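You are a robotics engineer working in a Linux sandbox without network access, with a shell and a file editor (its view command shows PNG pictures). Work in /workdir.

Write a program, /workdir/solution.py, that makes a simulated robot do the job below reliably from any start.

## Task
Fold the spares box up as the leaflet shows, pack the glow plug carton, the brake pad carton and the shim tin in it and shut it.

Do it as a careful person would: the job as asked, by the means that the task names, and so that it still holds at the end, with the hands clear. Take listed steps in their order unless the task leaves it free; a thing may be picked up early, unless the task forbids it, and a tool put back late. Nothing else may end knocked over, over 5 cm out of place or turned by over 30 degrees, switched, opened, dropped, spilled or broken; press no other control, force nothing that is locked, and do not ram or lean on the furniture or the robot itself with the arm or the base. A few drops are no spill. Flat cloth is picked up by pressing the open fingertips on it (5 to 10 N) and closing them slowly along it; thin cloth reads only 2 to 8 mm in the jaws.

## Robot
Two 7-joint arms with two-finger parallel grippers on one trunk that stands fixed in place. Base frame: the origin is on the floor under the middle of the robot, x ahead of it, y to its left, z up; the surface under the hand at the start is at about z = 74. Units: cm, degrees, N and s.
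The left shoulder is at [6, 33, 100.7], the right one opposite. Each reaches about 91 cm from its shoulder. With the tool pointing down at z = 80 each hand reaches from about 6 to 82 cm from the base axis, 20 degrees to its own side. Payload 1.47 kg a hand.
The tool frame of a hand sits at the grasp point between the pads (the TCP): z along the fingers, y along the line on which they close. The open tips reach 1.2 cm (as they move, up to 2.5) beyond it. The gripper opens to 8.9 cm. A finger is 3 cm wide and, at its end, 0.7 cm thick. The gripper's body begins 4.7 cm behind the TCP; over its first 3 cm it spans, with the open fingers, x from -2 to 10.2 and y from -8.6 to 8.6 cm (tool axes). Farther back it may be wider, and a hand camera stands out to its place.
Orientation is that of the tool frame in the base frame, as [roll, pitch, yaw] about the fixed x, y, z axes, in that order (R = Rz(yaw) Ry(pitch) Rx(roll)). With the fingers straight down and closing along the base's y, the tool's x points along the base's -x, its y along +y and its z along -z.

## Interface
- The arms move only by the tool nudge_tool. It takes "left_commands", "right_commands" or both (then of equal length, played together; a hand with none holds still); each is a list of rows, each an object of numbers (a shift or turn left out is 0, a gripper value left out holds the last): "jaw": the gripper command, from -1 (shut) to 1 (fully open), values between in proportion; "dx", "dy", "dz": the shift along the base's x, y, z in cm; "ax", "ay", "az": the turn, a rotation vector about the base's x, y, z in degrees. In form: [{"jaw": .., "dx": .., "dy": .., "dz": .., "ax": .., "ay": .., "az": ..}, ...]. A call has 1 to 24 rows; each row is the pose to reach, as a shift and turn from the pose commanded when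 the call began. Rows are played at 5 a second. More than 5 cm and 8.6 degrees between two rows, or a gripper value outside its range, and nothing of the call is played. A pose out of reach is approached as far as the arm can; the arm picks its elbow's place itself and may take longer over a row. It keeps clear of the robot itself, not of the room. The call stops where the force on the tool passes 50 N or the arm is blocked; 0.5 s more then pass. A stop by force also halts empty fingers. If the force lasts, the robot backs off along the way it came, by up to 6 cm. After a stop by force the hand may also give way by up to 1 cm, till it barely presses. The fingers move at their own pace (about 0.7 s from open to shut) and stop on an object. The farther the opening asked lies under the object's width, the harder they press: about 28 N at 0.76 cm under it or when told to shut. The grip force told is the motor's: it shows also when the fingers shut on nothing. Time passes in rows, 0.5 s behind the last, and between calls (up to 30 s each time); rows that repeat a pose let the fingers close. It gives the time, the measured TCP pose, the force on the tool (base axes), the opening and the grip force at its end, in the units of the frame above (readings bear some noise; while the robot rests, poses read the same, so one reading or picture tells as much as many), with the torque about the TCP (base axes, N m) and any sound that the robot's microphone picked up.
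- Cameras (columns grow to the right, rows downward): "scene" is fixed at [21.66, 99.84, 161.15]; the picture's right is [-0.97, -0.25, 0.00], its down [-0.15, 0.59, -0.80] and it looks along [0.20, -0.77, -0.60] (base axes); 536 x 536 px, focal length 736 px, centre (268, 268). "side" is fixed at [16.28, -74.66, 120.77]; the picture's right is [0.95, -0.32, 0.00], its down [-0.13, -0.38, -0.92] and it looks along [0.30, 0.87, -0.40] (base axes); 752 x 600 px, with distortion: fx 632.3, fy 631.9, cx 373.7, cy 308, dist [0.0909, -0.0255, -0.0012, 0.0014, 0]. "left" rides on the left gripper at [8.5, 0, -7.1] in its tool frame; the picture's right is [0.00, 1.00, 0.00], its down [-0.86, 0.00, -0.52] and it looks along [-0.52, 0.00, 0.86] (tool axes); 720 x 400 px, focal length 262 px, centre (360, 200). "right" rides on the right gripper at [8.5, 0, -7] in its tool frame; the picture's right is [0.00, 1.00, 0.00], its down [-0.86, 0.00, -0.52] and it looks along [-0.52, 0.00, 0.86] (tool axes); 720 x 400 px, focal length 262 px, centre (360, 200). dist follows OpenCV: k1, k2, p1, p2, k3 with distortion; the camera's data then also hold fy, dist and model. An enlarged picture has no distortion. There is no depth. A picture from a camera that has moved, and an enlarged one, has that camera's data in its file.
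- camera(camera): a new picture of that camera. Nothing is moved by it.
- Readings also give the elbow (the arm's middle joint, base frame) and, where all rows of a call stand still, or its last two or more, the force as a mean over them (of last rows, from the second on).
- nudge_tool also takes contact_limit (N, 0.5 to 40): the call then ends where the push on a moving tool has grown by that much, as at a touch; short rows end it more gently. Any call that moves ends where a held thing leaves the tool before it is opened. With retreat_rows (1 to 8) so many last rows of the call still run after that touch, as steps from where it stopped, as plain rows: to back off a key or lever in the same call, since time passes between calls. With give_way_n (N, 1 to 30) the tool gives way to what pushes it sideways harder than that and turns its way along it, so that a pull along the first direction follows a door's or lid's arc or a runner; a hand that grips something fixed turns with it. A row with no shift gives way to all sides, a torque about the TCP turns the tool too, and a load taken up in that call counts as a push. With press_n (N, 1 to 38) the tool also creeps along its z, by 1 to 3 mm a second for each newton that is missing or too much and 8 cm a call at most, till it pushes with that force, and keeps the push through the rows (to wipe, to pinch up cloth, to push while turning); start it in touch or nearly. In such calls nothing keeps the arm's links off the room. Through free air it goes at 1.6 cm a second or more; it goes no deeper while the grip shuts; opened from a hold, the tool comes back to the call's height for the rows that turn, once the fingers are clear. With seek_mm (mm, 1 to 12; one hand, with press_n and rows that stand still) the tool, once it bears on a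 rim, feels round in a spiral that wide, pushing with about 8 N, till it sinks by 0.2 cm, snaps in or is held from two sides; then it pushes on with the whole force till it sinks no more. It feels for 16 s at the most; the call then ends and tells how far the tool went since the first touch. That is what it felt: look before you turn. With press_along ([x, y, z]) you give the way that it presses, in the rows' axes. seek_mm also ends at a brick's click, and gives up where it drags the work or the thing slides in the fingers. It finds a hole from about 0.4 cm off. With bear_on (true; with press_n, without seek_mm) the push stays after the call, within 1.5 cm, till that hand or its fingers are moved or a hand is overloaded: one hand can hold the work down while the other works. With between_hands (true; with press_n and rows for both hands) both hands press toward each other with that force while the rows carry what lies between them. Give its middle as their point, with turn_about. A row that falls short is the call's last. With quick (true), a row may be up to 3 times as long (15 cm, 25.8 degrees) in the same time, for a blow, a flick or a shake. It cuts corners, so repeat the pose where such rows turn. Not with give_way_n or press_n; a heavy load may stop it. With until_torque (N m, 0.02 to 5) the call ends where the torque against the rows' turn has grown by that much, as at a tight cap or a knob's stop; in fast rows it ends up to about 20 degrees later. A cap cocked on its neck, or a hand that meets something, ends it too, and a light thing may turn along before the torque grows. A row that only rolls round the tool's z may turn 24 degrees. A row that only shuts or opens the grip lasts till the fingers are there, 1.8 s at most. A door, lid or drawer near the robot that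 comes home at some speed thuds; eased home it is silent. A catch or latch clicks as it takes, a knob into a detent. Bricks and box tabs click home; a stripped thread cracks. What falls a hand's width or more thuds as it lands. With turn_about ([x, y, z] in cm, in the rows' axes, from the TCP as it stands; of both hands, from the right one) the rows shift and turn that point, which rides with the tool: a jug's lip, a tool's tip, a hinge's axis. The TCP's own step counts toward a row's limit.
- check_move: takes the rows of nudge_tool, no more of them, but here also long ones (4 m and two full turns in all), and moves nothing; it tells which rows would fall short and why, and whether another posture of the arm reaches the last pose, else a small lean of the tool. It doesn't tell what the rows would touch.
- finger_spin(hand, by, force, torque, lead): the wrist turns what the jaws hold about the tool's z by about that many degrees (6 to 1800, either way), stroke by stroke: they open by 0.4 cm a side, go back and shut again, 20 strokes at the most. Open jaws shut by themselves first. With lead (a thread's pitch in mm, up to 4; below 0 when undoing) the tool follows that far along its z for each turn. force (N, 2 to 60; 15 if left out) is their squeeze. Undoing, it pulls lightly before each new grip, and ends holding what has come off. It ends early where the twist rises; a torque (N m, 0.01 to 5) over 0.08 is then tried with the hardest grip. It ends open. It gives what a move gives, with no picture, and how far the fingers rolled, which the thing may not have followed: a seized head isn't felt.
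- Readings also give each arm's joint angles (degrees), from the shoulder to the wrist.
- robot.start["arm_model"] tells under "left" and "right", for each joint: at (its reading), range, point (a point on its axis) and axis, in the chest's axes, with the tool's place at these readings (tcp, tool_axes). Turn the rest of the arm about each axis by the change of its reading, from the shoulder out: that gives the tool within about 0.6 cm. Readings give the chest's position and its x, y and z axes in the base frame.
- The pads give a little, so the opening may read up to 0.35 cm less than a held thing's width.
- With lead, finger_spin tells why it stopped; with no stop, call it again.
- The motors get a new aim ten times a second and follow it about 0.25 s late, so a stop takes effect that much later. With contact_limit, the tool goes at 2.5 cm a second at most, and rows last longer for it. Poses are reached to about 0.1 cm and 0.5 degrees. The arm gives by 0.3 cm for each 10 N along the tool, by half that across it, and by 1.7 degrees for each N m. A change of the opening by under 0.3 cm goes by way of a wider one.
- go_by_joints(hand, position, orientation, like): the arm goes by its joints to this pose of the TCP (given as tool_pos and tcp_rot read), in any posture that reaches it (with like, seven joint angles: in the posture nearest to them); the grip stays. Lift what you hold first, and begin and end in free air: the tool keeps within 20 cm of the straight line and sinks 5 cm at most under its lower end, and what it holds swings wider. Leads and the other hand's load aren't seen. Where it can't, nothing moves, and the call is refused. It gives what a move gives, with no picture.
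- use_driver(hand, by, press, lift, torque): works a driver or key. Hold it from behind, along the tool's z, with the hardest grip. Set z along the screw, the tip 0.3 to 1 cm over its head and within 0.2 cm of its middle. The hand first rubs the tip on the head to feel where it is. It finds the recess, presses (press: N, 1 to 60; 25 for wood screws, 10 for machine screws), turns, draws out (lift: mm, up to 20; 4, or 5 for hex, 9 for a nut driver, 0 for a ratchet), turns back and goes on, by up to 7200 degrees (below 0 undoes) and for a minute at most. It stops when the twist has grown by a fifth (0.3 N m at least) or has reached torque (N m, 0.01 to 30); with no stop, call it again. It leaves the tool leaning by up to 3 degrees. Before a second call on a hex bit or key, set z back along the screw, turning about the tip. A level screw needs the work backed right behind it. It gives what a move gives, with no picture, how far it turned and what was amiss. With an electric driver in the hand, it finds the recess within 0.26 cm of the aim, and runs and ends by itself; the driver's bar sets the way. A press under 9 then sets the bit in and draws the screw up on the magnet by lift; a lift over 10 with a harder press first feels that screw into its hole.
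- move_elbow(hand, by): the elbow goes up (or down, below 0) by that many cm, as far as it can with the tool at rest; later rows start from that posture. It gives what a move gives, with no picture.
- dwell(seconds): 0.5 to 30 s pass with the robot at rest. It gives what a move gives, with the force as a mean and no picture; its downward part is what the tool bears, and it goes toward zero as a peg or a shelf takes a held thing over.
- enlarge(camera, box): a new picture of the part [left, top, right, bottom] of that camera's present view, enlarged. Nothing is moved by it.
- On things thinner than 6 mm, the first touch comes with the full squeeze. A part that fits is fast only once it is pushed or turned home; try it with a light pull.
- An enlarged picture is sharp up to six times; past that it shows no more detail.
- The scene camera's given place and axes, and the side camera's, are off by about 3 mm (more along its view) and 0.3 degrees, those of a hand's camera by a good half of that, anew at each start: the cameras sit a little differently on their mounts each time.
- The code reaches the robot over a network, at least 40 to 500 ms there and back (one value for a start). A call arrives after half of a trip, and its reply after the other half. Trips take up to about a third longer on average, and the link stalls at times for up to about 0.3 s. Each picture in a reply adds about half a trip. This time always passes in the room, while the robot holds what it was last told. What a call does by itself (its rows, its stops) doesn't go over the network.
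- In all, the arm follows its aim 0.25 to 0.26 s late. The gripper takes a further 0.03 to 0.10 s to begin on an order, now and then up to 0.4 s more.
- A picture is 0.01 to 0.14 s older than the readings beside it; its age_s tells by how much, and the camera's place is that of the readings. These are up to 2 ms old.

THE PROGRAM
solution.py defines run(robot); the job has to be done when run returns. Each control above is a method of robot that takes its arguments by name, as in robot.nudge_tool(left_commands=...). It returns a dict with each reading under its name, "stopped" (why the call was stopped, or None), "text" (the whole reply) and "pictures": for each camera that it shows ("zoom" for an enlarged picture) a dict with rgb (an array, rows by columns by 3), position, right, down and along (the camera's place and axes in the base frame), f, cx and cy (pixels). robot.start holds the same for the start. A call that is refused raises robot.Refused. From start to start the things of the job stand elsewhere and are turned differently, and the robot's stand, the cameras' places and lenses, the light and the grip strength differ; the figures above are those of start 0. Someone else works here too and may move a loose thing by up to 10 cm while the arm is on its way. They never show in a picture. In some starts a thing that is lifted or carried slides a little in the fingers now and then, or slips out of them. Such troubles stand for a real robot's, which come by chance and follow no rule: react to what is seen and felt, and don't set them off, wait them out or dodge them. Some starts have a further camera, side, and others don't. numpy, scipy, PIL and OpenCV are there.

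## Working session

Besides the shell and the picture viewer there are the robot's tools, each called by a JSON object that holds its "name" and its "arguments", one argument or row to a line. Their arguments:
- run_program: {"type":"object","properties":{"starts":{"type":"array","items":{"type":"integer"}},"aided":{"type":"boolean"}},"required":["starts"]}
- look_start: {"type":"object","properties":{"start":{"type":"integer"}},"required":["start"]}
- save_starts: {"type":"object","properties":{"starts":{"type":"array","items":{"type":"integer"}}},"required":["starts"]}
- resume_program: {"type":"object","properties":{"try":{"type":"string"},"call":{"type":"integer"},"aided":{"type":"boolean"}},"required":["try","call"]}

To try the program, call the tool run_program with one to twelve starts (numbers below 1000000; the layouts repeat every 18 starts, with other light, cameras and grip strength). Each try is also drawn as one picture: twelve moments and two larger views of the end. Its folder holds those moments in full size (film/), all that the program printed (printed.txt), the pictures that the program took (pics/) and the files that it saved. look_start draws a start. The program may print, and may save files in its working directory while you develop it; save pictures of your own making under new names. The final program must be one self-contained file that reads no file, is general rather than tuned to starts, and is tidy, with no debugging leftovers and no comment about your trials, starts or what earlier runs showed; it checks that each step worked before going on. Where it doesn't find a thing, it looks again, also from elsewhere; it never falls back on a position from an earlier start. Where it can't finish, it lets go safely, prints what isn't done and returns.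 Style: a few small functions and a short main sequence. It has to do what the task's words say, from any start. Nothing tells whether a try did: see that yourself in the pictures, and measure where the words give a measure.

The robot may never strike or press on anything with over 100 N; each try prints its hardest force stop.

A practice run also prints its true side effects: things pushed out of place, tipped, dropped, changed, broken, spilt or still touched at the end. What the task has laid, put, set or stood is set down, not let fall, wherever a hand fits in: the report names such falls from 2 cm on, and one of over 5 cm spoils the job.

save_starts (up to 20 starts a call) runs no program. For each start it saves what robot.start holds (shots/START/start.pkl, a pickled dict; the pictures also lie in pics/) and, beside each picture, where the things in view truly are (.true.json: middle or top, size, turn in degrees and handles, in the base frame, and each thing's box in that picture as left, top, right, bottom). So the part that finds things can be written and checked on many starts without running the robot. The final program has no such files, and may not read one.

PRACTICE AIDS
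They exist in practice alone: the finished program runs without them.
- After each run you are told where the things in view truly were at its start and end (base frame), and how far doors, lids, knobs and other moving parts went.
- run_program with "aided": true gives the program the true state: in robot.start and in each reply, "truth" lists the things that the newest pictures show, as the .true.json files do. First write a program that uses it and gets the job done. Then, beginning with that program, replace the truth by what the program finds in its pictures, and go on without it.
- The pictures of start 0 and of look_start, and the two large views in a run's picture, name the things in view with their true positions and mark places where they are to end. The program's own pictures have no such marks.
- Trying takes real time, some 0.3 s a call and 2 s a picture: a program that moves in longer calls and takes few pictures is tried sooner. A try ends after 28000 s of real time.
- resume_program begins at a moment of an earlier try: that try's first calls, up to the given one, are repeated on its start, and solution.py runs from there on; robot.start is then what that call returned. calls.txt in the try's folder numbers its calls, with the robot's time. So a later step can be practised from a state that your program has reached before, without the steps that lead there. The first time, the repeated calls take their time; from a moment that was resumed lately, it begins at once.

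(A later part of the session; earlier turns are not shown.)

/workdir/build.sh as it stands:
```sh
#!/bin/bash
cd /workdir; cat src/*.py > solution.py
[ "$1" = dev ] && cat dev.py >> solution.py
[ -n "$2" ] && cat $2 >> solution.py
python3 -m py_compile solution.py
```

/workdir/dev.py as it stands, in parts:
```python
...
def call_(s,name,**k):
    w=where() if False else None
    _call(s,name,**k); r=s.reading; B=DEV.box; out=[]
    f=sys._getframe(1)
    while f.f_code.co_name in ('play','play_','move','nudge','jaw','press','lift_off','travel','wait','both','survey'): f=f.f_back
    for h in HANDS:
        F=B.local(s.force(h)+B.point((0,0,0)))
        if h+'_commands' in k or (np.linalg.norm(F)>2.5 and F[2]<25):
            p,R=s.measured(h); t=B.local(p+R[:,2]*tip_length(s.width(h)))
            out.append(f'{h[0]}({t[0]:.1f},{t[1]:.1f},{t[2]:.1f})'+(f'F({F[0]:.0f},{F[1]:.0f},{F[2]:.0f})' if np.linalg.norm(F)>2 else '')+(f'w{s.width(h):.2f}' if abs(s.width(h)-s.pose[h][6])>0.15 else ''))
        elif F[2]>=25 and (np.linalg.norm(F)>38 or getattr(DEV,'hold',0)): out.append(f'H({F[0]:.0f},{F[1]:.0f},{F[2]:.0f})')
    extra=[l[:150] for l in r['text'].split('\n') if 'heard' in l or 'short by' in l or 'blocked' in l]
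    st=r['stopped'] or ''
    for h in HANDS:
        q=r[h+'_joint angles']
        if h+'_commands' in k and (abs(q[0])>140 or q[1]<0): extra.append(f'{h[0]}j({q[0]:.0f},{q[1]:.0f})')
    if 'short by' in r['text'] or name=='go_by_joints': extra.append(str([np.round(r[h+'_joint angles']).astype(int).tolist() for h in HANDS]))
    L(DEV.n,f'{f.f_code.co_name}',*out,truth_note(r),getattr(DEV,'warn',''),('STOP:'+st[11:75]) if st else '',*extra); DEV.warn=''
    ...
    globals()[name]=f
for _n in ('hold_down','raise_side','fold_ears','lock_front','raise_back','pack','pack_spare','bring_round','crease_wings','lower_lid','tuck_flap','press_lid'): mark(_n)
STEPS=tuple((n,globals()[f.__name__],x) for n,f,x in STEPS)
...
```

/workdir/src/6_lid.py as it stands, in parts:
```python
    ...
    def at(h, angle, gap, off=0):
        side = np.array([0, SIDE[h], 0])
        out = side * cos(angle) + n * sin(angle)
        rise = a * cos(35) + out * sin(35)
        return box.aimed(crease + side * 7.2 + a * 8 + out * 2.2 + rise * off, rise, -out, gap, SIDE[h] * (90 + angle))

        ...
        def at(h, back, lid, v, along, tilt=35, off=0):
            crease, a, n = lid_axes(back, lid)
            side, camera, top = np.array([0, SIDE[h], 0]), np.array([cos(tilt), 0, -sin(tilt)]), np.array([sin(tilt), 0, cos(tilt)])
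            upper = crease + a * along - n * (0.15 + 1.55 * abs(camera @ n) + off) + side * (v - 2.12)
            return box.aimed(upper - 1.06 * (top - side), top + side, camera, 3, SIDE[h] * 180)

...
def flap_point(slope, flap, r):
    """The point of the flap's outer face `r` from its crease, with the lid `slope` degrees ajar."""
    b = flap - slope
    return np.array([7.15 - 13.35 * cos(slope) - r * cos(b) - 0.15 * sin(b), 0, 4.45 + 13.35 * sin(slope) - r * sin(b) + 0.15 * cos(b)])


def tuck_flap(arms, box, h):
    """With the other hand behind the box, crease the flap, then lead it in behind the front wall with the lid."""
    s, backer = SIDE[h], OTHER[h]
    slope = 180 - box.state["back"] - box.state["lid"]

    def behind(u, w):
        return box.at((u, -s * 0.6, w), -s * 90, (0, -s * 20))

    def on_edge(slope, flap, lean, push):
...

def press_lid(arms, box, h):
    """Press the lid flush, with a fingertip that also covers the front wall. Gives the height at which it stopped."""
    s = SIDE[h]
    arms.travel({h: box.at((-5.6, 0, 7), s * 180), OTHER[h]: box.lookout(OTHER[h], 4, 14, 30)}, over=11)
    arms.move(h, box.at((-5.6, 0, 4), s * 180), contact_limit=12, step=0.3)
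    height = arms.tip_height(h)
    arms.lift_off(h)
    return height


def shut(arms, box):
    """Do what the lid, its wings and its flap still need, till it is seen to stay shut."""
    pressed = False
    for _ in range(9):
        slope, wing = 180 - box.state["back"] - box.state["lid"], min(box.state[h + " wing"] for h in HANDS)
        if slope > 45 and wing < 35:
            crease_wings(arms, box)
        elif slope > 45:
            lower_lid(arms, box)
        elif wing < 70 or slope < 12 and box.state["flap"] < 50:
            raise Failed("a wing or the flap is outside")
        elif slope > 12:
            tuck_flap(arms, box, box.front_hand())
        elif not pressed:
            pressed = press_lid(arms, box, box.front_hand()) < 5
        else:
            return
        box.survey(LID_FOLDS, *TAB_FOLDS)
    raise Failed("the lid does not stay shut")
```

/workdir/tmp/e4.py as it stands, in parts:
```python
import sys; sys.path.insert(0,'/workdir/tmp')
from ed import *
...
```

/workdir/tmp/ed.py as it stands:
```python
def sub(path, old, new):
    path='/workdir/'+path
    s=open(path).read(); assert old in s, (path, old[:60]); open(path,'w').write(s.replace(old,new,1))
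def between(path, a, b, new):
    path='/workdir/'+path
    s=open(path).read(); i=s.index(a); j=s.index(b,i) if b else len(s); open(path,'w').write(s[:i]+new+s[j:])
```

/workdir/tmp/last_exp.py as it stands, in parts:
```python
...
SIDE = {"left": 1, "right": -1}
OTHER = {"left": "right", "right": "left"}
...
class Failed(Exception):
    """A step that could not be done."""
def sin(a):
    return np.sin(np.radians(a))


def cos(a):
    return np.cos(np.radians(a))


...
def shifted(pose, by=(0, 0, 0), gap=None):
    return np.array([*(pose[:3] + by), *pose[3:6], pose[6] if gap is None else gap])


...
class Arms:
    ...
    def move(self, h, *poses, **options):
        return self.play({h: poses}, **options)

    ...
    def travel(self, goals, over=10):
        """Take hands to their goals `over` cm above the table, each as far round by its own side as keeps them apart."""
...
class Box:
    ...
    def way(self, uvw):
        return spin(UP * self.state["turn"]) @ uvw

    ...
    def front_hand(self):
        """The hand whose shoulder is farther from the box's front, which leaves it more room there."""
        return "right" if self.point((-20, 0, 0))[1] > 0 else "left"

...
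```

View /workdir/start0/pics/000_scene.png

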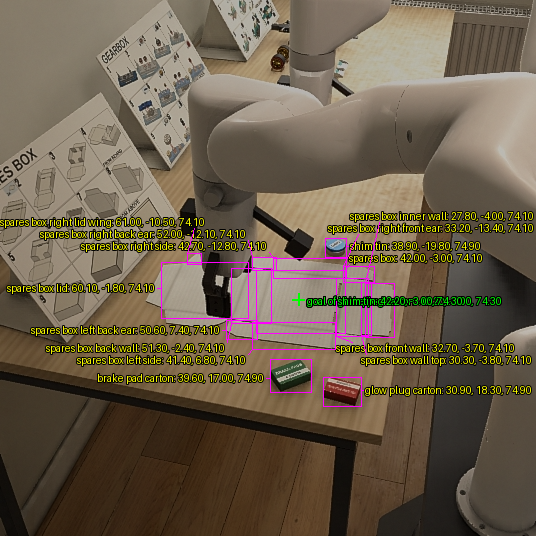

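```bash
cd /workdir && cp -r src tmp/src_058 && python3 - <<'EOF'
import sys
sys.path.insert(0,'/workdir/tmp')
from ed import *
p='/workdir/src/6_lid.py'
s=open(p).read()
a=s.index('def tuck_flap'); b=s.index('def press_lid')
new='''@contextlib.contextmanager
def backed(arms, box, h, pose):
    """Bring one hand to this pose and a finger of the other behind the box, which keeps it from sliding off meanwhile."""
    backer = OTHER[h]

    def behind(u, w):
        return box.at((u, SIDE[backer] * 0.6, w), SIDE[backer] * 90, (0, SIDE[backer] * 20))

    arms.travel({backer: behind(10.5, 9), h: pose}, over=19)
    arms.move(backer, behind(10, 2.2), behind(8.65, 2.2), step=1.5)
    yield
    arms.move(backer, behind(10, 2.2), behind(10, 9))


def crease_flap(arms, box, h, slope):
    """Push on the flap's cut edge and turn it down."""
    def on_edge(sunk, flap, lean, push):
        return box.at(flap_point(slope - sunk, flap, 3.55) + (push, 0, 0), SIDE[h] * 90, (lean, 0), off=(0.65, 0, 0.9))

    with backed(arms, box, h, on_edge(0, 0, 15, -3)):
        arms.move(h, on_edge(0, 0, 15, -1), on_edge(0, 0, 15, 0), step=0.5)
        arms.move(h, *[on_edge(*stage, 0.4) for stage in ((1, 12, 15), (2, 25, 15), (2, 45, 10), (2, 70, 0), (2, 90, -5))], step=0.3)
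        arms.move(h, shifted(arms.pose[h], box.way((-3, 0, 0.5))), shifted(arms.pose[h], box.way((-6, 0, 3))), step=1)


def tuck_flap(arms, box, h, slope):
    """Hold the flap bent with one pad, lead it in behind the front wall, and push the lid after it with the other pad."""
    def round_corner(slope, flap, r, gap, off=0):
        return box.at(flap_point(slope, flap, r), SIDE[h] * 90, (-40, 0), gap, (-gap / 2, 0, -off))

    def on_lid(slope, lean, up=0):
        return box.at((7.15 - 11.1 * cos(slope), 0, 4.58 + 11.1 * sin(slope) + up), SIDE[h] * 90, (-lean, 0), 2.7, (1.35, 0, 0))

    with backed(arms, box, h, round_corner(slope, 40, 2.3, 4.7, 2.5)):
        arms.move(h, *[round_corner(slope, flap, 2.3, 4.7) for flap in (40, 60, 80, 100)], step=0.5)
        arms.move(h, *[round_corner(slope - 2, 100, 2.3, gap) for gap in (4, 3.3, 2.7, 2.7)], step=0.5)
        arms.move(h, round_corner(22, 110, 2.2, 2.7), round_corner(17, 110, 2.1, 2.7), round_corner(11.5, 110, 2.1, 2.7),
                  on_lid(11, 38), on_lid(8.5, 28), on_lid(5.5, 18), on_lid(3.5, 11), step=0.3)
        arms.move(h, on_lid(3.5, 11, 5))
    box.state.update(back=89, lid=87, flap=90)


'''
s=s[:a]+new+s[b:]
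s=s.replace('''        elif wing < 70 or slope < 12 and box.state["flap"] < 50:
            raise Failed("a wing or the flap is outside")
        elif slope > 12:
            tuck_flap(arms, box, box.front_hand())
''','''        elif wing < 70 or slope < 12 and box.state["flap"] < 35:
            raise Failed("a wing or the flap is outside")
        elif slope > 12:
            (crease_flap if box.state["flap"] < 25 else tuck_flap)(arms, box, box.front_hand(), slope)
''')
s=s.replace('''    pressed = False
    for _ in range(9):''','''    pressed = False
    for _ in range(10):''')
open(p,'w').write(s)
sub('/workdir/dev.py',"'lower_lid','tuck_flap'","'lower_lid','crease_flap','tuck_flap'")
EOF
./build.sh dev && grep -n "flap" runs/053_start6/log.txt | cut -c1-150 | head -30; grep -n "flap" runs/053_start17/log.txt | cut -c1-150 | head -30
```

```text
235:== tuck_flap ['right'] call 231 t=483.7
236:232 tuck_flap l(10.8,0.6,8.8)w0.00 r(-10.7,0.2,13.2)w0.00   
237:233 tuck_flap l(9.2,0.7,2.1)   
238:234 tuck_flap r(-7.8,0.1,13.2)  box(37.7, 2.8, -13.0, 0)  
239:235 tuck_flap l(9.7,0.9,2.1)F(9,0,-1) r(-7.4,0.2,8.1)F(-8,-0,4) LID=64 FL=55 box(38.4, 2.8, -13.0, 0)  
240:236 tuck_flap l(9.4,0.8,2.1)F(3,0,1) r(-6.7,0.2,7.7)F(-4,-1,2) FL=75 box(38.1, 2.8, -13.0, 0)  
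241:237 tuck_flap r(-12.6,0.1,10.4) LID=67 FL=36 box(37.9, 2.7, -13.0, 0)  
251:== tuck_flap ['right'] call 247 t=514.3
252:248 tuck_flap l(10.7,0.4,8.7)w0.00 r(-12.3,0.1,10.5)w0.00    rj(-55,-15)
253:249 tuck_flap l(8.7,0.5,2.2)   
254:250 tuck_flap r(-7.2,-0.1,12.5)w4.70    rj(-20,-45)
255:251 tuck_flap l(9.0,0.5,2.2)F(4,1,-1) r(-4.1,-0.0,8.9)F(-5,-0,1) FL=84 box(38.1, 2.7, -13.0, 0)   rj(-30,-45)
256:252 tuck_flap l(8.9,0.5,2.2)F(3,-0,-1) r(-4.9,-0.0,8.0)F(-3,-0,2)w2.74 LID=69 FL=87   rj(-29,-46)
257:253 tuck_flap r(-5.2,-0.1,5.0) LID=86 FL=94 box(37.7, 2.8, -12.0, 0)   rj(-56,-22)
258:254 tuck_flap l(10.0,0.5,9.0) r(-5.2,0.0,10.1)    rj(-43,-15)
264:== tuck_flap ['left'] call 264 t=544.6
265:265 tuck_flap l(-10.6,-0.1,13.3)w0.00 r(10.3,-0.5,9.1)w0.01   
266:266 tuck_flap r(8.6,-0.6,2.2)   
267:267 tuck_flap l(-8.0,-0.3,13.4)F(-6,2,5) r(8.8,-0.7,2.2)F(3,-1,-2)  box(45.7, -10.2, 1.0, 0)  
268:268 tuck_flap l(-6.9,-0.0,8.0)F(-3,1,0) r(8.7,-0.7,2.2)F(3,-0,-1) FL=93 box(45.5, -10.0, -1.0, 0)  
269:269 tuck_flap l(-6.4,-0.1,7.6)F(-2,-1,1) r(8.7,-0.7,2.2)F(4,-0,-1) FL=103  
270:270 tuck_flap l(-12.3,0.1,10.5) FL=51  
272:273 tuck_flap l(-5.4,-0.1,16.2)w4.68   
273:274 tuck_flap l(-2.9,-0.1,12.3)F(-4,-0,3) r(8.5,-1.1,2.2)F(3,1,-0) FL=91  
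274:275 tuck_flap l(-3.8,-0.1,11.3)F(-2,-1,4)w2.71 r(8.5,-1.1,2.2)F(3,-1,-1) FL=94  
275:276 tuck_flap l(-5.0,-0.2,5.8)F(-4,1,2) r(8.6,-1.1,2.2)F(3,1,-0) LID=81 FL=98  
276:277 tuck_flap l(-5.2,-0.1,5.0)F(-0,2,2) LID=85 FL=94  
277:278 tuck_flap l(-5.2,-0.3,10.1) r(9.8,-0.5,8.9)   Traceback (most recent call last):
  File "<stdin>", line 64, in <module>
  File "/workdir/tmp/ed.py", line 3, in sub
    s=open(path).read(); assert old in s, (path, old[:60]); open(path,'w').write(s.replace(old,new,1))
      ~~~~^^^^^^
FileNotFoundError: [Errno 2] No such file or directory: '/workdir//workdir/dev.py'
```

```bash
cd /workdir && cat tmp/ed.py; sed -i "s/'lower_lid','tuck_flap'/'lower_lid','crease_flap','tuck_flap'/; s/'wait','both','survey'): f=f.f_back/'wait','both','survey'): f=f.f_back/" dev.py && ./build.sh dev && grep -n "crease_flap" solution.py
```

```text
def sub(path, old, new):
    path='/workdir/'+path
    s=open(path).read(); assert old in s, (path, old[:60]); open(path,'w').write(s.replace(old,new,1))
def between(path, a, b, new):
    path='/workdir/'+path
    s=open(path).read(); i=s.index(a); j=s.index(b,i) if b else len(s); open(path,'w').write(s[:i]+new+s[j:])
1037:def crease_flap(arms, box, h, slope):
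1087:            (crease_flap if box.state["flap"] < 25 else tuck_flap)(arms, box, box.front_hand(), slope)
1457:for _n in ('hold_down','raise_side','fold_ears','lock_front','raise_back','pack','pack_spare','bring_round','crease_wings','lower_lid','crease_flap','tuck_flap','press_lid'): mark(_n)
```

{"name": "run_program", "arguments": {
  "starts": [0,1,2,3,4,5,7,10,11,12,13,16],
  "aided": true
}}

```text
start 0: the program ran to its end; ended at 755 s after 389 calls; force stops 0; side effects: none; picture: runs/059_start0/film.png
truly, at the start (base frame, cm): spares box middle [42.0, -3.0, 74.1], turned -86.0 degrees; glow plug carton middle [30.9, 18.3, 74.9], turned -6.0 degrees; spares box inside top [42.2, -3.0, 74.3], turned -86.0 degrees; brake pad carton middle [39.6, 17.0, 74.9], turned -138.0 degrees; shim tin middle [38.9, -19.8, 74.9], turned -121.0 degrees; spares box right side middle [42.7, -12.8, 74.1], turned to 0.0 degrees (shut 90.0, open 0.0); spares box right back ear middle [52.0, -12.1, 74.1], turned to 0.0 degrees (shut 90.0, open 0.0); spares box right front ear middle [33.2, -13.4, 74.1], turned to -0.0 degrees (shut 90.0, open 0.0); spares box back wall middle [51.3, -2.4, 74.1], turned to -0.0 degrees (shut 90.0, open 0.0); spares box front wall middle [32.7, -3.7, 74.1], turned to -0.0 degrees (shut 90.0, open 0.0); spares box wall top middle [30.3, -3.8, 74.1], turned to -0.0 degrees (shut 90.0, open 0.0); spares box right lid wing middle [61.0, -10.5, 74.1], turned to 0.0 degrees (shut 90.0, open 0.0); spares box inner wall middle [27.8, -4.0, 74.1], turned to 0.0 degrees (shut 90.0, open 0.0); spares box lid middle [60.1, -1.8, 74.1], turned to 0.0 degrees (shut 90.0, open 0.0); spares box left side middle [41.4, 6.8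, 74.1], turned to 0.0 degrees (shut 90.0, open 0.0); spares box left back ear middle [50.6, 7.4, 74.1], turned to 0.0 degrees (shut 90.0, open 0.0)
truly, at the end (base frame, cm): spares box middle [36.5, 6.3, 75.1], turned -82.0 degrees; glow plug carton middle [30.9, 18.3, 74.9], turned -6.0 degrees; spares box inside top [36.7, 6.3, 75.2], turned -82.0 degrees; brake pad carton middle [39.6, 17.2, 74.9], turned -139.0 degrees; shim tin middle [38.9, -19.8, 74.9], turned -121.0 degrees; sealed bearing middle [56.5, -42.0, 74.4], turned -90.0 degrees; spares box left side middle [35.5, 13.8, 78.1], turned to 86.2 degrees (shut 90.0, open 0.0); sealed bearing middle [56.5, -48.0, 74.4], turned -90.0 degrees; spares box left back ear middle [42.2, 12.2, 78.0], turned to 99.5 degrees (shut 90.0, open 0.0); spares box left front ear middle [29.0, 10.2, 77.9], turned to 88.3 degrees (shut 90.0, open 0.0); spares box left lid wing middle [53.5, 17.5, 76.4], turned to 0.3 degrees (shut 90.0, open 0.0); sealed bearing middle [62.5, -42.0, 74.4], turned -90.0 degrees; sealed bearing middle [62.5, -48.0, 74.4], turned -90.0 degrees; spares box inner wall middle [28.8, 4.8, 79.7], turned to 71.8 degrees (shut 90.0, open 0.0); spares box wall top middle [26.8, 4.6, 78.7], turned to 39.0 degrees (shut 90.0, open 0.0); spares box back wall middle [45.7, 7.6, 75.2], turned to 0.6 degrees (shut 90.0, open 0.0)
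truly, parts that move: spares box right side turns from 90 (shut) to 0 (open) degrees: 0 at the start, 0 to 146.2 on the way, 87.4 at the end; spares box right back ear turns from 90 (shut) to 0 (open) degrees: 0 at the start, -27.9 to 165.1 on the way, 88.2 at the end; spares box right front ear turns from 90 (shut) to 0 (open) degrees: -0 at the start, -27.9 to 162.8 on the way, 88.3 at the end; spares box back wall turns from 90 (shut) to 0 (open) degrees: -0 at the start, -1.2 to 1.8 on the way, 0.6 at the end; spares box front wall turns from 90 (shut) to 0 (open) degrees: -0 at the start, -0.3 to 91.1 on the way, 51.9 at the end; spares box wall top turns from 90 (shut) to 0 (open) degrees: -0 at the start, -0 to 69.5 on the way, 39 at the end; spares box right lid wing turns from 90 (shut) to 0 (open) degrees: 0 at the start, 0 to 1.4 on the way, 1.4 at the end; spares box inner wall turns from 90 (shut) to 0 (open) degrees: 0 at the start, 0 to 124.3 on the way, 71.8 at the end
Mishap: the left ears do not stay in
Mishap: the box is not where it was
Mishap: the box is not where it was
Mishap: the box is not where it was
Not done: fold the tray, raise the back wall, pack the spares, bring the box round, shut the lid
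END real 1173s LS=86 LF=89 LB=101 RS=88 RF=89 RB=89 WT=39 IW=72 FW=52 BW=2 LID=-0

start 1: the program ran to its end; ended at 898 s after 370 calls; force stops 1, the hardest at 50 N; side effects: none; picture: runs/059_start1/film.png
truly, at the start (base frame, cm): spares box middle [35.6, 21.8, 74.1], turned -121.0 degrees; glow plug carton middle [38.7, -4.2, 74.9], turned -165.0 degrees; spares box inside top [35.7, 21.7, 74.3], turned -121.0 degrees; brake pad carton middle [53.1, 30.3, 74.9], turned -140.0 degrees; shim tin middle [38.2, -12.8, 74.9], turned 45.0 degrees; spares box right lid wing middle [46.7, 4.7, 74.1], turned to 0.0 degrees (shut 90.0, open 0.0); spares box left side middle [40.7, 30.2, 74.1], turned to 0.0 degrees (shut 90.0, open 0.0); spares box left front ear middle [32.5, 35.2, 74.1], turned to -0.0 degrees (shut 90.0, open 0.0); spares box right back ear middle [38.3, 8.7, 74.1], turned to 0.0 degrees (shut 90.0, open 0.0); spares box lid flap middle [58.1, 8.0, 74.1], turned to 0.0 degrees (shut 90.0, open 0.0); spares box lid middle [51.0, 12.4, 74.1], turned to 0.0 degrees (shut 90.0, open 0.0); spares box left back ear middle [48.6, 25.4, 74.1], turned to 0.0 degrees (shut 90.0, open 0.0); spares box front wall middle [27.6, 26.7, 74.1], turned to -0.0 degrees (shut 90.0, open 0.0); spares box wall top middle [25.5, 28.0, 74.1], turned to 0.0 degrees (shut 90.0, open 0.0); spares box back wall middle [43.5, 17.0, 74.1], turned to -0.0 degrees (shut 90.0, open 0.0); spares box inner wall middle [23.4, 29.3, 74.1], turned to 0.0 degrees (shut 90.0, open 0.0)
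truly, at the end (base frame, cm): spares box middle [37.9, 15.5, 74.1], turned -92.0 degrees; glow plug carton middle [36.0, 11.6, 75.2], turned 178.0 degrees; spares box inside top [38.0, 15.5, 74.3], turned -92.0 degrees; brake pad carton middle [36.4, 19.7, 75.2], turned 178.0 degrees; shim tin middle [41.4, 15.8, 75.2], turned 58.0 degrees; sealed bearing middle [51.5, -38.0, 74.4], turned -90.0 degrees; spares box left lid wing middle [38.5, 22.8, 76.8], turned to 87.3 degrees (shut 90.0, open 0.0); spares box left side middle [38.1, 23.2, 76.3], turned to 89.1 degrees (shut 90.0, open 0.0); sealed bearing middle [51.5, -32.0, 74.4], turned -90.0 degrees; spares box left front ear middle [31.2, 20.7, 76.3], turned to 89.5 degrees (shut 90.0, open 0.0); sealed bearing middle [57.5, -38.0, 74.4], turned -90.0 degrees; spares box left back ear middle [44.9, 20.5, 76.3], turned to 89.4 degrees (shut 90.0, open 0.0); sealed bearing middle [57.5, -32.0, 74.4], turned -90.0 degrees; spares box wall top middle [31.0, 15.7, 78.5], turned to 87.1 degrees (shut 90.0, open 0.0); spares box lid middle [38.6, 15.5, 78.5], turned to 92.8 degrees (shut 90.0, open 0.0); spares box lid flap middle [31.8, 15.7, 76.8], turned to 86.6 degrees (shut 90.0, open 0.0)
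truly, parts that move: spares box right lid wing turns from 90 (shut) to 0 (open) degrees: 0 at the start, -0.8 to 95 on the way, 87.2 at the end; spares box left side turns from 90 (shut) to 0 (open) degrees: 0 at the start, 0 to 145.8 on the way, 89.1 at the end; spares box left front ear turns from 90 (shut) to 0 (open) degrees: -0 at the start, -27.4 to 166.5 on the way, 89.5 at the end; spares box right back ear turns from 90 (shut) to 0 (open) degrees: 0 at the start, -21.1 to 170.8 on the way, 89.4 at the end; spares box lid flap turns from 90 (shut) to 0 (open) degrees: 0 at the start, 0 to 98.3 on the way, 86.6 at the end; spares box lid turns from 90 (shut) to 0 (open) degrees: 0 at the start, -0.3 to 92.8 on the way, 92.8 at the end; spares box left back ear turns from 90 (shut) to 0 (open) degrees: 0 at the start, -27.4 to 164.9 on the way, 89.4 at the end; spares box front wall turns from 90 (shut) to 0 (open) degrees: -0 at the start, -0.1 to 91.8 on the way, 89.3 at the end
Mishap: the left ears do not stay in
Mishap: stopped in row 7 (left hand): the force on the tool passed its limit at 50 N (the readings are from after the stop); the commanded pose is now the measured one
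The box is packed and shut.
END real 1284s RS=89 RF=89 RB=89 LS=89 LF=90 LB=89 WT=86 IW=93 FW=91 BW=88 LID=93 RW=86 LW=86 FL=87

start 2: the program ran to its end; ended at 963 s after 408 calls; force stops 0; side effects: none; picture: runs/059_start2/film.png
truly, at the start (base frame, cm): spares box middle [43.9, -8.0, 74.1], turned -110.0 degrees; glow plug carton middle [38.7, 12.2, 74.9], turned -17.0 degrees; spares box inside top [44.1, -8.0, 74.3], turned -110.0 degrees; brake pad carton middle [49.2, 12.3, 74.9], turned 144.0 degrees; shim tin middle [43.5, -26.2, 74.9], turned 8.0 degrees; spares box right side middle [40.6, -17.2, 74.1], turned to 0.0 degrees (shut 90.0, open 0.0); spares box right back ear middle [49.4, -20.3, 74.1], turned to 0.0 degrees (shut 90.0, open 0.0); spares box right front ear middle [31.7, -14.0, 74.1], turned to -0.0 degrees (shut 90.0, open 0.0); spares box back wall middle [52.7, -11.1, 74.1], turned to -0.0 degrees (shut 90.0, open 0.0); spares box front wall middle [35.1, -4.9, 74.1], turned to -0.0 degrees (shut 90.0, open 0.0); spares box right lid wing middle [58.3, -22.4, 74.1], turned to 0.0 degrees (shut 90.0, open 0.0); spares box wall top middle [32.8, -4.0, 74.1], turned to -0.0 degrees (shut 90.0, open 0.0); spares box lid middle [61.0, -14.0, 74.1], turned to 0.0 degrees (shut 90.0, open 0.0); spares box inner wall middle [30.5, -3.2, 74.1], turned to 0.0 degrees (shut 90.0, open 0.0); spares box left side middle [47.2, 1.3, 74.1], turned to 0.0 degrees (shut 90.0, open 0.0); spares box left back ear middle [55.9, -1.8, 74.1], turned to 0.0 degrees (shut 90.0, open 0.0)
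truly, at the end (base frame, cm): spares box middle [39.8, -3.4, 74.1], turned -90.0 degrees; glow plug carton middle [38.2, -7.4, 75.2], turned 0.0 degrees; spares box inside top [39.9, -3.4, 74.3], turned -90.0 degrees; brake pad carton middle [38.3, 0.4, 75.2], turned 180.0 degrees; shim tin middle [43.4, -3.3, 75.2], turned 22.0 degrees; sealed bearing middle [56.5, -47.0, 74.4], turned -90.0 degrees; sealed bearing middle [56.5, -53.0, 74.4], turned -90.0 degrees; spares box right lid wing middle [40.0, -10.6, 76.9], turned to 87.2 degrees (shut 90.0, open 0.0); spares box right side middle [39.8, -11.1, 76.3], turned to 88.9 degrees (shut 90.0, open 0.0); sealed bearing middle [62.5, -47.0, 74.4], turned -90.0 degrees; spares box right front ear middle [32.9, -8.4, 76.4], turned to 89.5 degrees (shut 90.0, open 0.0); sealed bearing middle [62.5, -53.0, 74.4], turned -90.0 degrees; spares box right back ear middle [46.2, -8.6, 76.3], turned to 98.4 degrees (shut 90.0, open 0.0); spares box wall top middle [32.9, -3.4, 78.5], turned to 84.1 degrees (shut 90.0, open 0.0); spares box lid middle [40.2, -3.4, 78.5], turned to 89.4 degrees (shut 90.0, open 0.0); spares box left side middle [39.7, 4.3, 76.3], turned to 88.9 degrees (shut 90.0, open 0.0)
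truly, parts that move: spares box right side turns from 90 (shut) to 0 (open) degrees: 0 at the start, 0 to 149.5 on the way, 88.9 at the end; spares box right back ear turns from 90 (shut) to 0 (open) degrees: 0 at the start, -40.8 to 168 on the way, 98.4 at the end; spares box right front ear turns from 90 (shut) to 0 (open) degrees: -0 at the start, -40.8 to 167.1 on the way, 89.5 at the end; spares box back wall turns from 90 (shut) to 0 (open) degrees: -0 at the start, -1 to 90.9 on the way, 90.3 at the end; spares box front wall turns from 90 (shut) to 0 (open) degrees: -0 at the start, -0.3 to 90.6 on the way, 89.4 at the end; spares box right lid wing turns from 90 (shut) to 0 (open) degrees: 0 at the start, 0 to 93 on the way, 87.2 at the end; spares box wall top turns from 90 (shut) to 0 (open) degrees: -0 at the start, -0 to 89.3 on the way, 84.1 at the end; spares box lid turns from 90 (shut) to 0 (open) degrees: 0 at the start, -0.3 to 89.4 on the way, 89.4 at the end
Mishap: the right ears do not stay in
The box is packed and shut.
END real 1389s LS=89 LF=90 LB=96 RS=90 RF=90 RB=99 WT=83 IW=95 FW=91 BW=91 LID=89 RW=86 LW=86 FL=90

start 3: the program ran to its end; ended at 775 s after 332 calls; force stops 0; side effects: none; picture: runs/059_start3/film.png
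truly, at the start (base frame, cm): spares box middle [45.0, -7.3, 74.1], turned -82.0 degrees; glow plug carton middle [36.4, 11.9, 74.9], turned 73.0 degrees; spares box inside top [45.2, -7.2, 74.3], turned -82.0 degrees; brake pad carton middle [54.0, 11.3, 74.9], turned -55.0 degrees; shim tin middle [41.3, -29.1, 74.9], turned 78.0 degrees; spares box left side middle [43.7, 2.5, 74.1], turned to 0.0 degrees (shut 90.0, open 0.0); spares box left back ear middle [52.9, 3.7, 74.1], turned to 0.0 degrees (shut 90.0, open 0.0); spares box left front ear middle [34.2, 1.2, 74.1], turned to -0.0 degrees (shut 90.0, open 0.0); spares box right front ear middle [36.8, -18.2, 74.1], turned to -0.0 degrees (shut 90.0, open 0.0); spares box left lid wing middle [62.0, 3.9, 74.1], turned to 0.0 degrees (shut 90.0, open 0.0); spares box right side middle [46.3, -17.0, 74.1], turned to 0.0 degrees (shut 90.0, open 0.0); spares box back wall middle [54.2, -6.0, 74.1], turned to -0.0 degrees (shut 90.0, open 0.0); spares box front wall middle [35.7, -8.5, 74.1], turned to -0.0 degrees (shut 90.0, open 0.0); spares box wall top middle [33.3, -8.8, 74.1], turned to -0.0 degrees (shut 90.0, open 0.0); spares box right back ear middle [55.5, -15.7, 74.1], turned to 0.0 degrees (shut 90.0, open 0.0); spares box lid middle [63.0, -4.8, 74.1], turned to 0.0 degrees (shut 90.0, open 0.0)
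truly, at the end (base frame, cm): spares box middle [40.8, -7.4, 74.1], turned -93.0 degrees; glow plug carton middle [38.9, -11.5, 75.2], turned -2.0 degrees; spares box inside top [41.0, -7.4, 74.3], turned -93.0 degrees; brake pad carton middle [39.4, -3.1, 75.2], turned -3.0 degrees; shim tin middle [44.0, -7.1, 75.2], turned 90.0 degrees; spares box right lid wing middle [40.7, -14.7, 76.8], turned to 87.2 degrees (shut 90.0, open 0.0); spares box right side middle [40.5, -15.1, 76.3], turned to 88.9 degrees (shut 90.0, open 0.0); sealed bearing middle [56.5, -52.0, 74.4], turned -90.0 degrees; spares box right front ear middle [33.8, -12.0, 76.3], turned to 89.5 degrees (shut 90.0, open 0.0); spares box right back ear middle [47.1, -12.9, 76.3], turned to 97.9 degrees (shut 90.0, open 0.0); sealed bearing middle [56.5, -58.0, 74.4], turned -90.0 degrees; spares box wall top middle [34.0, -7.1, 78.5], turned to 87.2 degrees (shut 90.0, open 0.0); spares box lid middle [41.4, -7.4, 78.5], turned to 90.3 degrees (shut 90.0, open 0.0); sealed bearing middle [62.5, -52.0, 74.4], turned -90.0 degrees; spares box lid flap middle [34.7, -7.1, 76.8], turned to 89.5 degrees (shut 90.0, open 0.0); spares box inner wall middle [34.4, -7.1, 76.4], turned to 92.1 degrees (shut 90.0, open 0.0)
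truly, parts that move: spares box left side turns from 90 (shut) to 0 (open) degrees: 0 at the start, 0 to 144.8 on the way, 88.9 at the end; spares box left back ear turns from 90 (shut) to 0 (open) degrees: 0 at the start, -24.6 to 169.3 on the way, 98.1 at the end; spares box left front ear turns from 90 (shut) to 0 (open) degrees: -0 at the start, -24.6 to 161.3 on the way, 89.5 at the end; spares box right front ear turns from 90 (shut) to 0 (open) degrees: -0 at the start, -24.3 to 170.1 on the way, 89.5 at the end; spares box left lid wing turns from 90 (shut) to 0 (open) degrees: 0 at the start, 0 to 87.2 on the way, 87.2 at the end; spares box right side turns from 90 (shut) to 0 (open) degrees: 0 at the start, 0 to 144.6 on the way, 88.9 at the end; spares box back wall turns from 90 (shut) to 0 (open) degrees: -0 at the start, -0.8 to 90.9 on the way, 89.6 at the end; spares box front wall turns from 90 (shut) to 0 (open) degrees: -0 at the start, -0.2 to 90.9 on the way, 89.3 at the end
Mishap: the right ears do not stay in
Mishap: the left ears do not stay in
The box is packed and shut.
END real 1113s LS=88 LF=90 LB=99 RS=88 RF=90 RB=98 WT=87 IW=92 FW=89 BW=91 LID=90 LW=87 RW=87 FL=90

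start 4: the program ran to its end; ended at 672 s after 289 calls; force stops 0; side effects: none; picture: runs/059_start4/film.png
truly, at the start (base frame, cm): spares box middle [49.6, 3.0, 74.1], turned -72.0 degrees; glow plug carton middle [32.8, 17.9, 74.9], turned 17.0 degrees; spares box inside top [49.7, 3.1, 74.3], turned -72.0 degrees; brake pad carton middle [44.6, 21.1, 74.9], turned 66.0 degrees; shim tin middle [38.3, -28.7, 74.9], turned -175.0 degrees; spares box left side middle [46.6, 12.4, 74.1], turned to 0.0 degrees (shut 90.0, open 0.0); spares box left front ear middle [37.5, 9.5, 74.1], turned to -0.0 degrees (shut 90.0, open 0.0); spares box left back ear middle [55.4, 15.2, 74.1], turned to 0.0 degrees (shut 90.0, open 0.0); spares box front wall middle [40.7, 0.2, 74.1], turned to -0.0 degrees (shut 90.0, open 0.0); spares box right front ear middle [43.5, -9.2, 74.1], turned to -0.0 degrees (shut 90.0, open 0.0); spares box wall top middle [38.3, -0.5, 74.1], turned to -0.0 degrees (shut 90.0, open 0.0); spares box back wall middle [58.4, 5.9, 74.1], turned to -0.0 degrees (shut 90.0, open 0.0); spares box inner wall middle [36.0, -1.3, 74.1], turned to 0.0 degrees (shut 90.0, open 0.0); spares box left lid wing middle [64.4, 17.0, 74.1], turned to 0.0 degrees (shut 90.0, open 0.0); spares box right side middle [52.5, -6.3, 74.1], turned to 0.0 degrees (shut 90.0, open 0.0); spares box lid middle [66.8, 8.6, 74.1], turned to 0.0 degrees (shut 90.0, open 0.0)
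truly, at the end (base frame, cm): spares box middle [44.0, 11.1, 75.2], turned -71.0 degrees; glow plug carton middle [32.8, 17.9, 74.9], turned 17.0 degrees; spares box inside top [44.1, 11.1, 75.3], turned -71.0 degrees; brake pad carton middle [44.6, 21.2, 74.9], turned 66.0 degrees; shim tin middle [38.3, -28.7, 74.9], turned -175.0 degrees; spares box left side middle [41.5, 18.1, 78.3], turned to 87.0 degrees (shut 90.0, open 0.0); sealed bearing middle [56.5, -42.0, 74.4], turned -90.0 degrees; spares box left back ear middle [48.4, 18.0, 78.1], turned to 98.7 degrees (shut 90.0, open 0.0); spares box left front ear middle [35.9, 13.3, 78.0], turned to 88.4 degrees (shut 90.0, open 0.0); sealed bearing middle [56.5, -48.0, 74.4], turned -90.0 degrees; spares box left lid wing middle [58.5, 25.4, 76.5], turned to 0.0 degrees (shut 90.0, open 0.0); spares box inner wall middle [36.8, 7.9, 79.8], turned to 68.8 degrees (shut 90.0, open 0.0); sealed bearing middle [62.5, -42.0, 74.4], turned -90.0 degrees; sealed bearing middle [62.5, -48.0, 74.4], turned -90.0 degrees; spares box wall top middle [34.9, 7.4, 78.8], turned to 39.3 degrees (shut 90.0, open 0.0); spares box front wall middle [36.0, 8.1, 76.8], turned to 52.1 degrees (shut 90.0, open 0.0)
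truly, parts that move: spares box left side turns from 90 (shut) to 0 (open) degrees: 0 at the start, 0 to 145.3 on the way, 87 at the end; spares box left front ear turns from 90 (shut) to 0 (open) degrees: -0 at the start, -26 to 172 on the way, 88.4 at the end; spares box left back ear turns from 90 (shut) to 0 (open) degrees: 0 at the start, -26 to 167.3 on the way, 98.7 at the end; spares box front wall turns from 90 (shut) to 0 (open) degrees: -0 at the start, -0.2 to 91 on the way, 52.1 at the end; spares box right front ear turns from 90 (shut) to 0 (open) degrees: -0 at the start, -25.1 to 168.4 on the way, 88.5 at the end; spares box wall top turns from 90 (shut) to 0 (open) degrees: -0 at the start, -0 to 70 on the way, 39.3 at the end; spares box back wall turns from 90 (shut) to 0 (open) degrees: -0 at the start, -1.2 to 2.2 on the way, 0.4 at the end; spares box inner wall turns from 90 (shut) to 0 (open) degrees: 0 at the start, 0 to 119.3 on the way, 68.8 at the end
Mishap: the right ears do not stay in
Mishap: the left ears do not stay in
Mishap: the box is not where it was
Mishap: the box is not where it was
Not done: fold the tray, raise the back wall, pack the spares, bring the box round, shut the lid
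END real 1002s LS=88 LF=88 LB=99 RS=87 RF=88 RB=91 WT=39 IW=69 FW=52 BW=2

start 5: the program ran to its end; ended at 721 s after 349 calls; force stops 0; side effects: none; picture: runs/059_start5/film.png
truly, at the start (base frame, cm): spares box middle [36.6, -3.4, 74.1], turned -88.0 degrees; glow plug carton middle [25.4, 14.5, 74.9], turned -111.0 degrees; spares box inside top [36.8, -3.4, 74.3], turned -88.0 degrees; brake pad carton middle [39.3, 14.4, 74.9], turned 124.0 degrees; shim tin middle [32.3, -27.6, 74.9], turned -106.0 degrees; input shaft middle [66.0, -45.5, 78.3], turned -90.0 degrees; spares box left back ear middle [45.5, 6.7, 74.1], turned to 0.0 degrees (shut 90.0, open 0.0); spares box left lid wing middle [54.7, 6.0, 74.1], turned to 0.0 degrees (shut 90.0, open 0.0); spares box right lid wing middle [55.3, -11.6, 74.1], turned to 0.0 degrees (shut 90.0, open 0.0); spares box right back ear middle [46.2, -12.9, 74.1], turned to 0.0 degrees (shut 90.0, open 0.0); sealed bearing middle [57.5, -47.0, 74.4], turned -90.0 degrees; spares box left side middle [36.3, 6.4, 74.1], turned to 0.0 degrees (shut 90.0, open 0.0); sealed bearing middle [51.5, -47.0, 74.4], turned -90.0 degrees; geared output shaft middle [66.0, -52.5, 77.3], turned -90.0 degrees; spares box lid middle [54.7, -2.8, 74.1], turned to 0.0 degrees (shut 90.0, open 0.0); spares box back wall middle [45.9, -3.1, 74.1], turned to -0.0 degrees (shut 90.0, open 0.0)
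truly, at the end (base frame, cm): spares box middle [34.0, -2.2, 74.1], turned -86.0 degrees; glow plug carton middle [32.5, -6.2, 75.2], turned -177.0 degrees; spares box inside top [34.1, -2.2, 74.3], turned -86.0 degrees; brake pad carton middle [32.2, 1.6, 75.2], turned -176.0 degrees; shim tin middle [37.2, -1.8, 75.2], turned -87.0 degrees; sealed bearing middle [51.5, -47.0, 74.4], turned -90.0 degrees; sealed bearing middle [51.5, -53.0, 74.4], turned -90.0 degrees; sealed bearing middle [57.5, -47.0, 74.4], turned -90.0 degrees; sealed bearing middle [57.5, -53.0, 74.4], turned -90.0 degrees; spares box right lid wing middle [34.6, -9.5, 76.9], turned to 87.2 degrees (shut 90.0, open 0.0); spares box right side middle [34.5, -9.9, 76.3], turned to 88.9 degrees (shut 90.0, open 0.0); input shaft middle [66.0, -45.5, 78.3], turned -90.0 degrees; spares box right front ear middle [27.5, -7.6, 76.3], turned to 89.5 degrees (shut 90.0, open 0.0); geared output shaft middle [66.0, -52.5, 77.3], turned -90.0 degrees; spares box right back ear middle [41.1, -7.0, 76.3], turned to 89.6 degrees (shut 90.0, open 0.0); spares box left lid wing middle [33.7, 5.1, 76.9], turned to 87.2 degrees (shut 90.0, open 0.0)
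truly, parts that move: spares box left back ear turns from 90 (shut) to 0 (open) degrees: 0 at the start, -24.2 to 166.3 on the way, 94 at the end; spares box left lid wing turns from 90 (shut) to 0 (open) degrees: 0 at the start, -0.1 to 87.2 on the way, 87.2 at the end; spares box right lid wing turns from 90 (shut) to 0 (open) degrees: 0 at the start, -0.5 to 87.2 on the way, 87.2 at the end; spares box right back ear turns from 90 (shut) to 0 (open) degrees: 0 at the start, -21.9 to 162.5 on the way, 89.6 at the end; spares box left side turns from 90 (shut) to 0 (open) degrees: 0 at the start, 0 to 144.6 on the way, 88.9 at the end; spares box lid turns from 90 (shut) to 0 (open) degrees: 0 at the start, -0.2 to 89.7 on the way, 89.7 at the end; spares box back wall turns from 90 (shut) to 0 (open) degrees: -0 at the start, -0.9 to 90.7 on the way, 90 at the end; spares box lid flap turns from 90 (shut) to 0 (open) degrees: 0 at the start, 0 to 95.9 on the way, 90.4 at the end
Mishap: the right ears do not stay in
Mishap: the left ears do not stay in
The box is packed and shut.
END real 1096s LS=88 LF=90 LB=95 RS=88 RF=90 RB=91 WT=82 IW=96 FW=90 BW=89 LID=90 LW=86 RW=86 FL=90

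start 7: the program ran to its end; ended at 810 s after 374 calls; force stops 0; side effects: none; picture: runs/059_start7/film.png
truly, at the start (base frame, cm): spares box middle [42.6, -8.4, 74.1], turned -106.0 degrees; glow plug carton middle [41.4, 12.8, 74.9], turned -34.0 degrees; spares box inside top [42.8, -8.4, 74.3], turned -106.0 degrees; brake pad carton middle [24.2, 13.1, 74.9], turned 51.0 degrees; shim tin middle [43.2, -28.2, 74.9], turned -26.0 degrees; spares box left front ear middle [36.1, 3.7, 74.1], turned to -0.0 degrees (shut 90.0, open 0.0); spares box right side middle [39.9, -17.8, 74.1], turned to 0.0 degrees (shut 90.0, open 0.0); spares box left side middle [45.3, 1.1, 74.1], turned to 0.0 degrees (shut 90.0, open 0.0); spares box right back ear middle [48.8, -20.3, 74.1], turned to 0.0 degrees (shut 90.0, open 0.0); spares box right front ear middle [30.8, -15.2, 74.1], turned to -0.0 degrees (shut 90.0, open 0.0); spares box front wall middle [33.6, -5.8, 74.1], turned to -0.0 degrees (shut 90.0, open 0.0); spares box wall top middle [31.2, -5.1, 74.1], turned to -0.0 degrees (shut 90.0, open 0.0); spares box inner wall middle [28.9, -4.5, 74.1], turned to 0.0 degrees (shut 90.0, open 0.0); spares box back wall middle [51.6, -10.9, 74.1], turned to -0.0 degrees (shut 90.0, open 0.0); spares box right lid wing middle [57.9, -21.9, 74.1], turned to 0.0 degrees (shut 90.0, open 0.0); spares box left back ear middle [54.2, -1.5, 74.1], turned to 0.0 degrees (shut 90.0, open 0.0)
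truly, at the end (base frame, cm): spares box middle [39.8, -6.7, 74.1], turned -89.0 degrees; glow plug carton middle [38.1, -10.8, 75.2], turned 1.0 degrees; spares box inside top [40.0, -6.7, 74.3], turned -89.0 degrees; brake pad carton middle [38.1, -2.6, 75.2], turned 1.0 degrees; shim tin middle [43.0, -6.3, 75.2], turned -10.0 degrees; sealed bearing middle [51.5, -47.0, 74.4], turned -90.0 degrees; sealed bearing middle [51.5, -53.0, 74.4], turned -90.0 degrees; sealed bearing middle [57.5, -47.0, 74.4], turned -90.0 degrees; spares box right lid wing middle [40.1, -14.0, 76.9], turned to 87.2 degrees (shut 90.0, open 0.0); spares box right side middle [40.0, -14.4, 76.3], turned to 88.8 degrees (shut 90.0, open 0.0); sealed bearing middle [57.5, -53.0, 74.4], turned -90.0 degrees; spares box right front ear middle [33.1, -11.8, 76.4], turned to 89.6 degrees (shut 90.0, open 0.0); spares box right back ear middle [46.4, -11.8, 76.3], turned to 97.0 degrees (shut 90.0, open 0.0); input shaft middle [66.0, -45.5, 78.3], turned -90.0 degrees; spares box wall top middle [33.0, -6.8, 78.5], turned to 75.7 degrees (shut 90.0, open 0.0); spares box lid middle [40.3, -6.7, 78.5], turned to 89.2 degrees (shut 90.0, open 0.0)
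truly, parts that move: spares box left front ear turns from 90 (shut) to 0 (open) degrees: -0 at the start, -23.4 to 168.5 on the way, 89.6 at the end; spares box right side turns from 90 (shut) to 0 (open) degrees: 0 at the start, 0 to 144.8 on the way, 88.8 at the end; spares box left side turns from 90 (shut) to 0 (open) degrees: 0 at the start, 0 to 144.3 on the way, 88.8 at the end; spares box right back ear turns from 90 (shut) to 0 (open) degrees: 0 at the start, -24.8 to 167 on the way, 97 at the end; spares box right front ear turns from 90 (shut) to 0 (open) degrees: -0 at the start, -24.8 to 167.6 on the way, 89.6 at the end; spares box front wall turns from 90 (shut) to 0 (open) degrees: -0 at the start, -0 to 91.6 on the way, 89.7 at the end; spares box wall top turns from 90 (shut) to 0 (open) degrees: -0 at the start, -0 to 80.5 on the way, 75.7 at the end; spares box inner wall turns from 90 (shut) to 0 (open) degrees: 0 at the start, 0 to 120.2 on the way, 104.6 at the end
Mishap: the right ears do not stay in
Mishap: the left ears do not stay in
The box is packed and shut.
END real 1189s LS=89 LF=90 LB=98 RS=89 RF=90 RB=98 WT=76 IW=105 FW=91 BW=91 LID=89 RW=86 LW=86 FL=89

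start 10: the program ran to its end; ended at 836 s after 389 calls; force stops 0; side effects: none; picture: runs/059_start10/film.png
truly, at the start (base frame, cm): spares box middle [56.0, -3.8, 74.1], turned -55.0 degrees; glow plug carton middle [38.5, 7.5, 74.9], turned 39.0 degrees; spares box inside top [56.2, -3.7, 74.3], turned -55.0 degrees; brake pad carton middle [57.1, 17.7, 74.9], turned 5.0 degrees; shim tin middle [63.3, -23.8, 74.9], turned -104.0 degrees; spares box inner wall middle [44.4, -12.1, 74.1], turned to 0.0 degrees (shut 90.0, open 0.0); spares box wall top middle [46.4, -10.7, 74.1], turned to -0.0 degrees (shut 90.0, open 0.0); spares box right front ear middle [53.9, -17.4, 74.1], turned to -0.0 degrees (shut 90.0, open 0.0); spares box front wall middle [48.4, -9.3, 74.1], turned to -0.0 degrees (shut 90.0, open 0.0); spares box left side middle [50.3, 4.2, 74.1], turned to 0.0 degrees (shut 90.0, open 0.0); spares box left back ear middle [57.9, 9.5, 74.1], turned to 0.0 degrees (shut 90.0, open 0.0); spares box left front ear middle [42.6, -1.4, 74.1], turned to -0.0 degrees (shut 90.0, open 0.0); spares box right side middle [61.7, -11.8, 74.1], turned to 0.0 degrees (shut 90.0, open 0.0); spares box left lid wing middle [65.9, 14.0, 74.1], turned to 0.0 degrees (shut 90.0, open 0.0); spares box back wall middle [63.6, 1.6, 74.1], turned to -0.0 degrees (shut 90.0, open 0.0)
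truly, at the end (base frame, cm): spares box middle [46.4, -8.3, 74.1], turned -91.0 degrees; glow plug carton middle [44.4, -12.0, 75.2], turned -2.0 degrees; spares box inside top [46.5, -8.3, 74.3], turned -91.0 degrees; brake pad carton middle [45.1, -4.3, 75.2], turned -2.0 degrees; shim tin middle [49.6, -7.8, 75.2], turned -90.0 degrees; spares box right lid wing middle [46.5, -15.6, 76.8], turned to 87.4 degrees (shut 90.0, open 0.0); spares box right side middle [46.2, -16.0, 76.3], turned to 89.4 degrees (shut 90.0, open 0.0); spares box right front ear middle [39.4, -13.1, 76.3], turned to 89.5 degrees (shut 90.0, open 0.0); spares box wall top middle [39.5, -8.2, 78.5], turned to 89.2 degrees (shut 90.0, open 0.0); spares box right back ear middle [52.7, -13.7, 76.3], turned to 99.1 degrees (shut 90.0, open 0.0); spares box lid flap middle [40.2, -8.2, 76.7], turned to 89.3 degrees (shut 90.0, open 0.0); spares box front wall middle [39.2, -8.2, 76.3], turned to 89.3 degrees (shut 90.0, open 0.0); spares box inner wall middle [39.9, -8.2, 76.3], turned to 90.0 degrees (shut 90.0, open 0.0); spares box lid middle [46.9, -8.3, 78.4], turned to 90.6 degrees (shut 90.0, open 0.0); spares box back wall middle [53.5, -8.4, 76.3], turned to 89.5 degrees (shut 90.0, open 0.0)
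truly, parts that move: spares box inner wall turns from 90 (shut) to 0 (open) degrees: 0 at the start, 0 to 107.7 on the way, 90 at the end; spares box wall top turns from 90 (shut) to 0 (open) degrees: -0 at the start, -0 to 92.5 on the way, 89.2 at the end; spares box right front ear turns from 90 (shut) to 0 (open) degrees: -0 at the start, -56.1 to 168.1 on the way, 89.5 at the end; spares box front wall turns from 90 (shut) to 0 (open) degrees: -0 at the start, -0.1 to 91.4 on the way, 89.3 at the end; spares box left side turns from 90 (shut) to 0 (open) degrees: 0 at the start, 0 to 144.7 on the way, 89.1 at the end; spares box left back ear turns from 90 (shut) to 0 (open) degrees: 0 at the start, -24.4 to 164.4 on the way, 94.5 at the end; spares box left front ear turns from 90 (shut) to 0 (open) degrees: -0 at the start, -24.4 to 166.9 on the way, 89.5 at the end; spares box right side turns from 90 (shut) to 0 (open) degrees: 0 at the start, 0 to 153.8 on the way, 89.4 at the end
Mishap: the right ears do not stay in
Mishap: the left ears do not stay in
Mishap: a place is out of reach
Mishap: a place is out of reach
The box is packed and shut.
END real 1207s LS=88 LF=90 LB=94 RS=89 RF=90 RB=100 WT=89 IW=90 FW=89 BW=91 LID=90 LW=87 RW=88 FL=89

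start 11: the program ran to its end; ended at 698 s after 326 calls; force stops 0; side effects: none; picture: runs/059_start11/film.png
truly, at the start (base frame, cm): spares box middle [35.7, 14.0, 74.1], turned -96.0 degrees; glow plug carton middle [31.9, 30.1, 74.9], turned 97.0 degrees; spares box inside top [35.9, 13.9, 74.3], turned -96.0 degrees; brake pad carton middle [56.6, 28.6, 74.9], turned 116.0 degrees; shim tin middle [41.3, -12.0, 74.9], turned -27.0 degrees; spares box right lid wing middle [53.0, 3.2, 74.1], turned to 0.0 degrees (shut 90.0, open 0.0); spares box right back ear middle [43.9, 3.2, 74.1], turned to 0.0 degrees (shut 90.0, open 0.0); spares box lid middle [53.7, 12.0, 74.1], turned to -0.0 degrees (shut 90.0, open 0.0); spares box back wall middle [45.0, 13.0, 74.1], turned to -0.0 degrees (shut 90.0, open 0.0); spares box lid flap middle [62.0, 11.2, 74.1], turned to 0.0 degrees (shut 90.0, open 0.0); spares box right side middle [34.6, 4.2, 74.1], turned to 0.0 degrees (shut 90.0, open 0.0); spares box left lid wing middle [54.9, 20.8, 74.1], turned to 0.0 degrees (shut 90.0, open 0.0); spares box left back ear middle [45.9, 22.7, 74.1], turned to 0.0 degrees (shut 90.0, open 0.0); spares box left side middle [36.7, 23.7, 74.1], turned to 0.0 degrees (shut 90.0, open 0.0); spares box right front ear middle [25.2, 5.2, 74.1], turned to -0.0 degrees (shut 90.0, open 0.0); spares box left front ear middle [27.2, 24.7, 74.1], turned to -0.0 degrees (shut 90.0, open 0.0)
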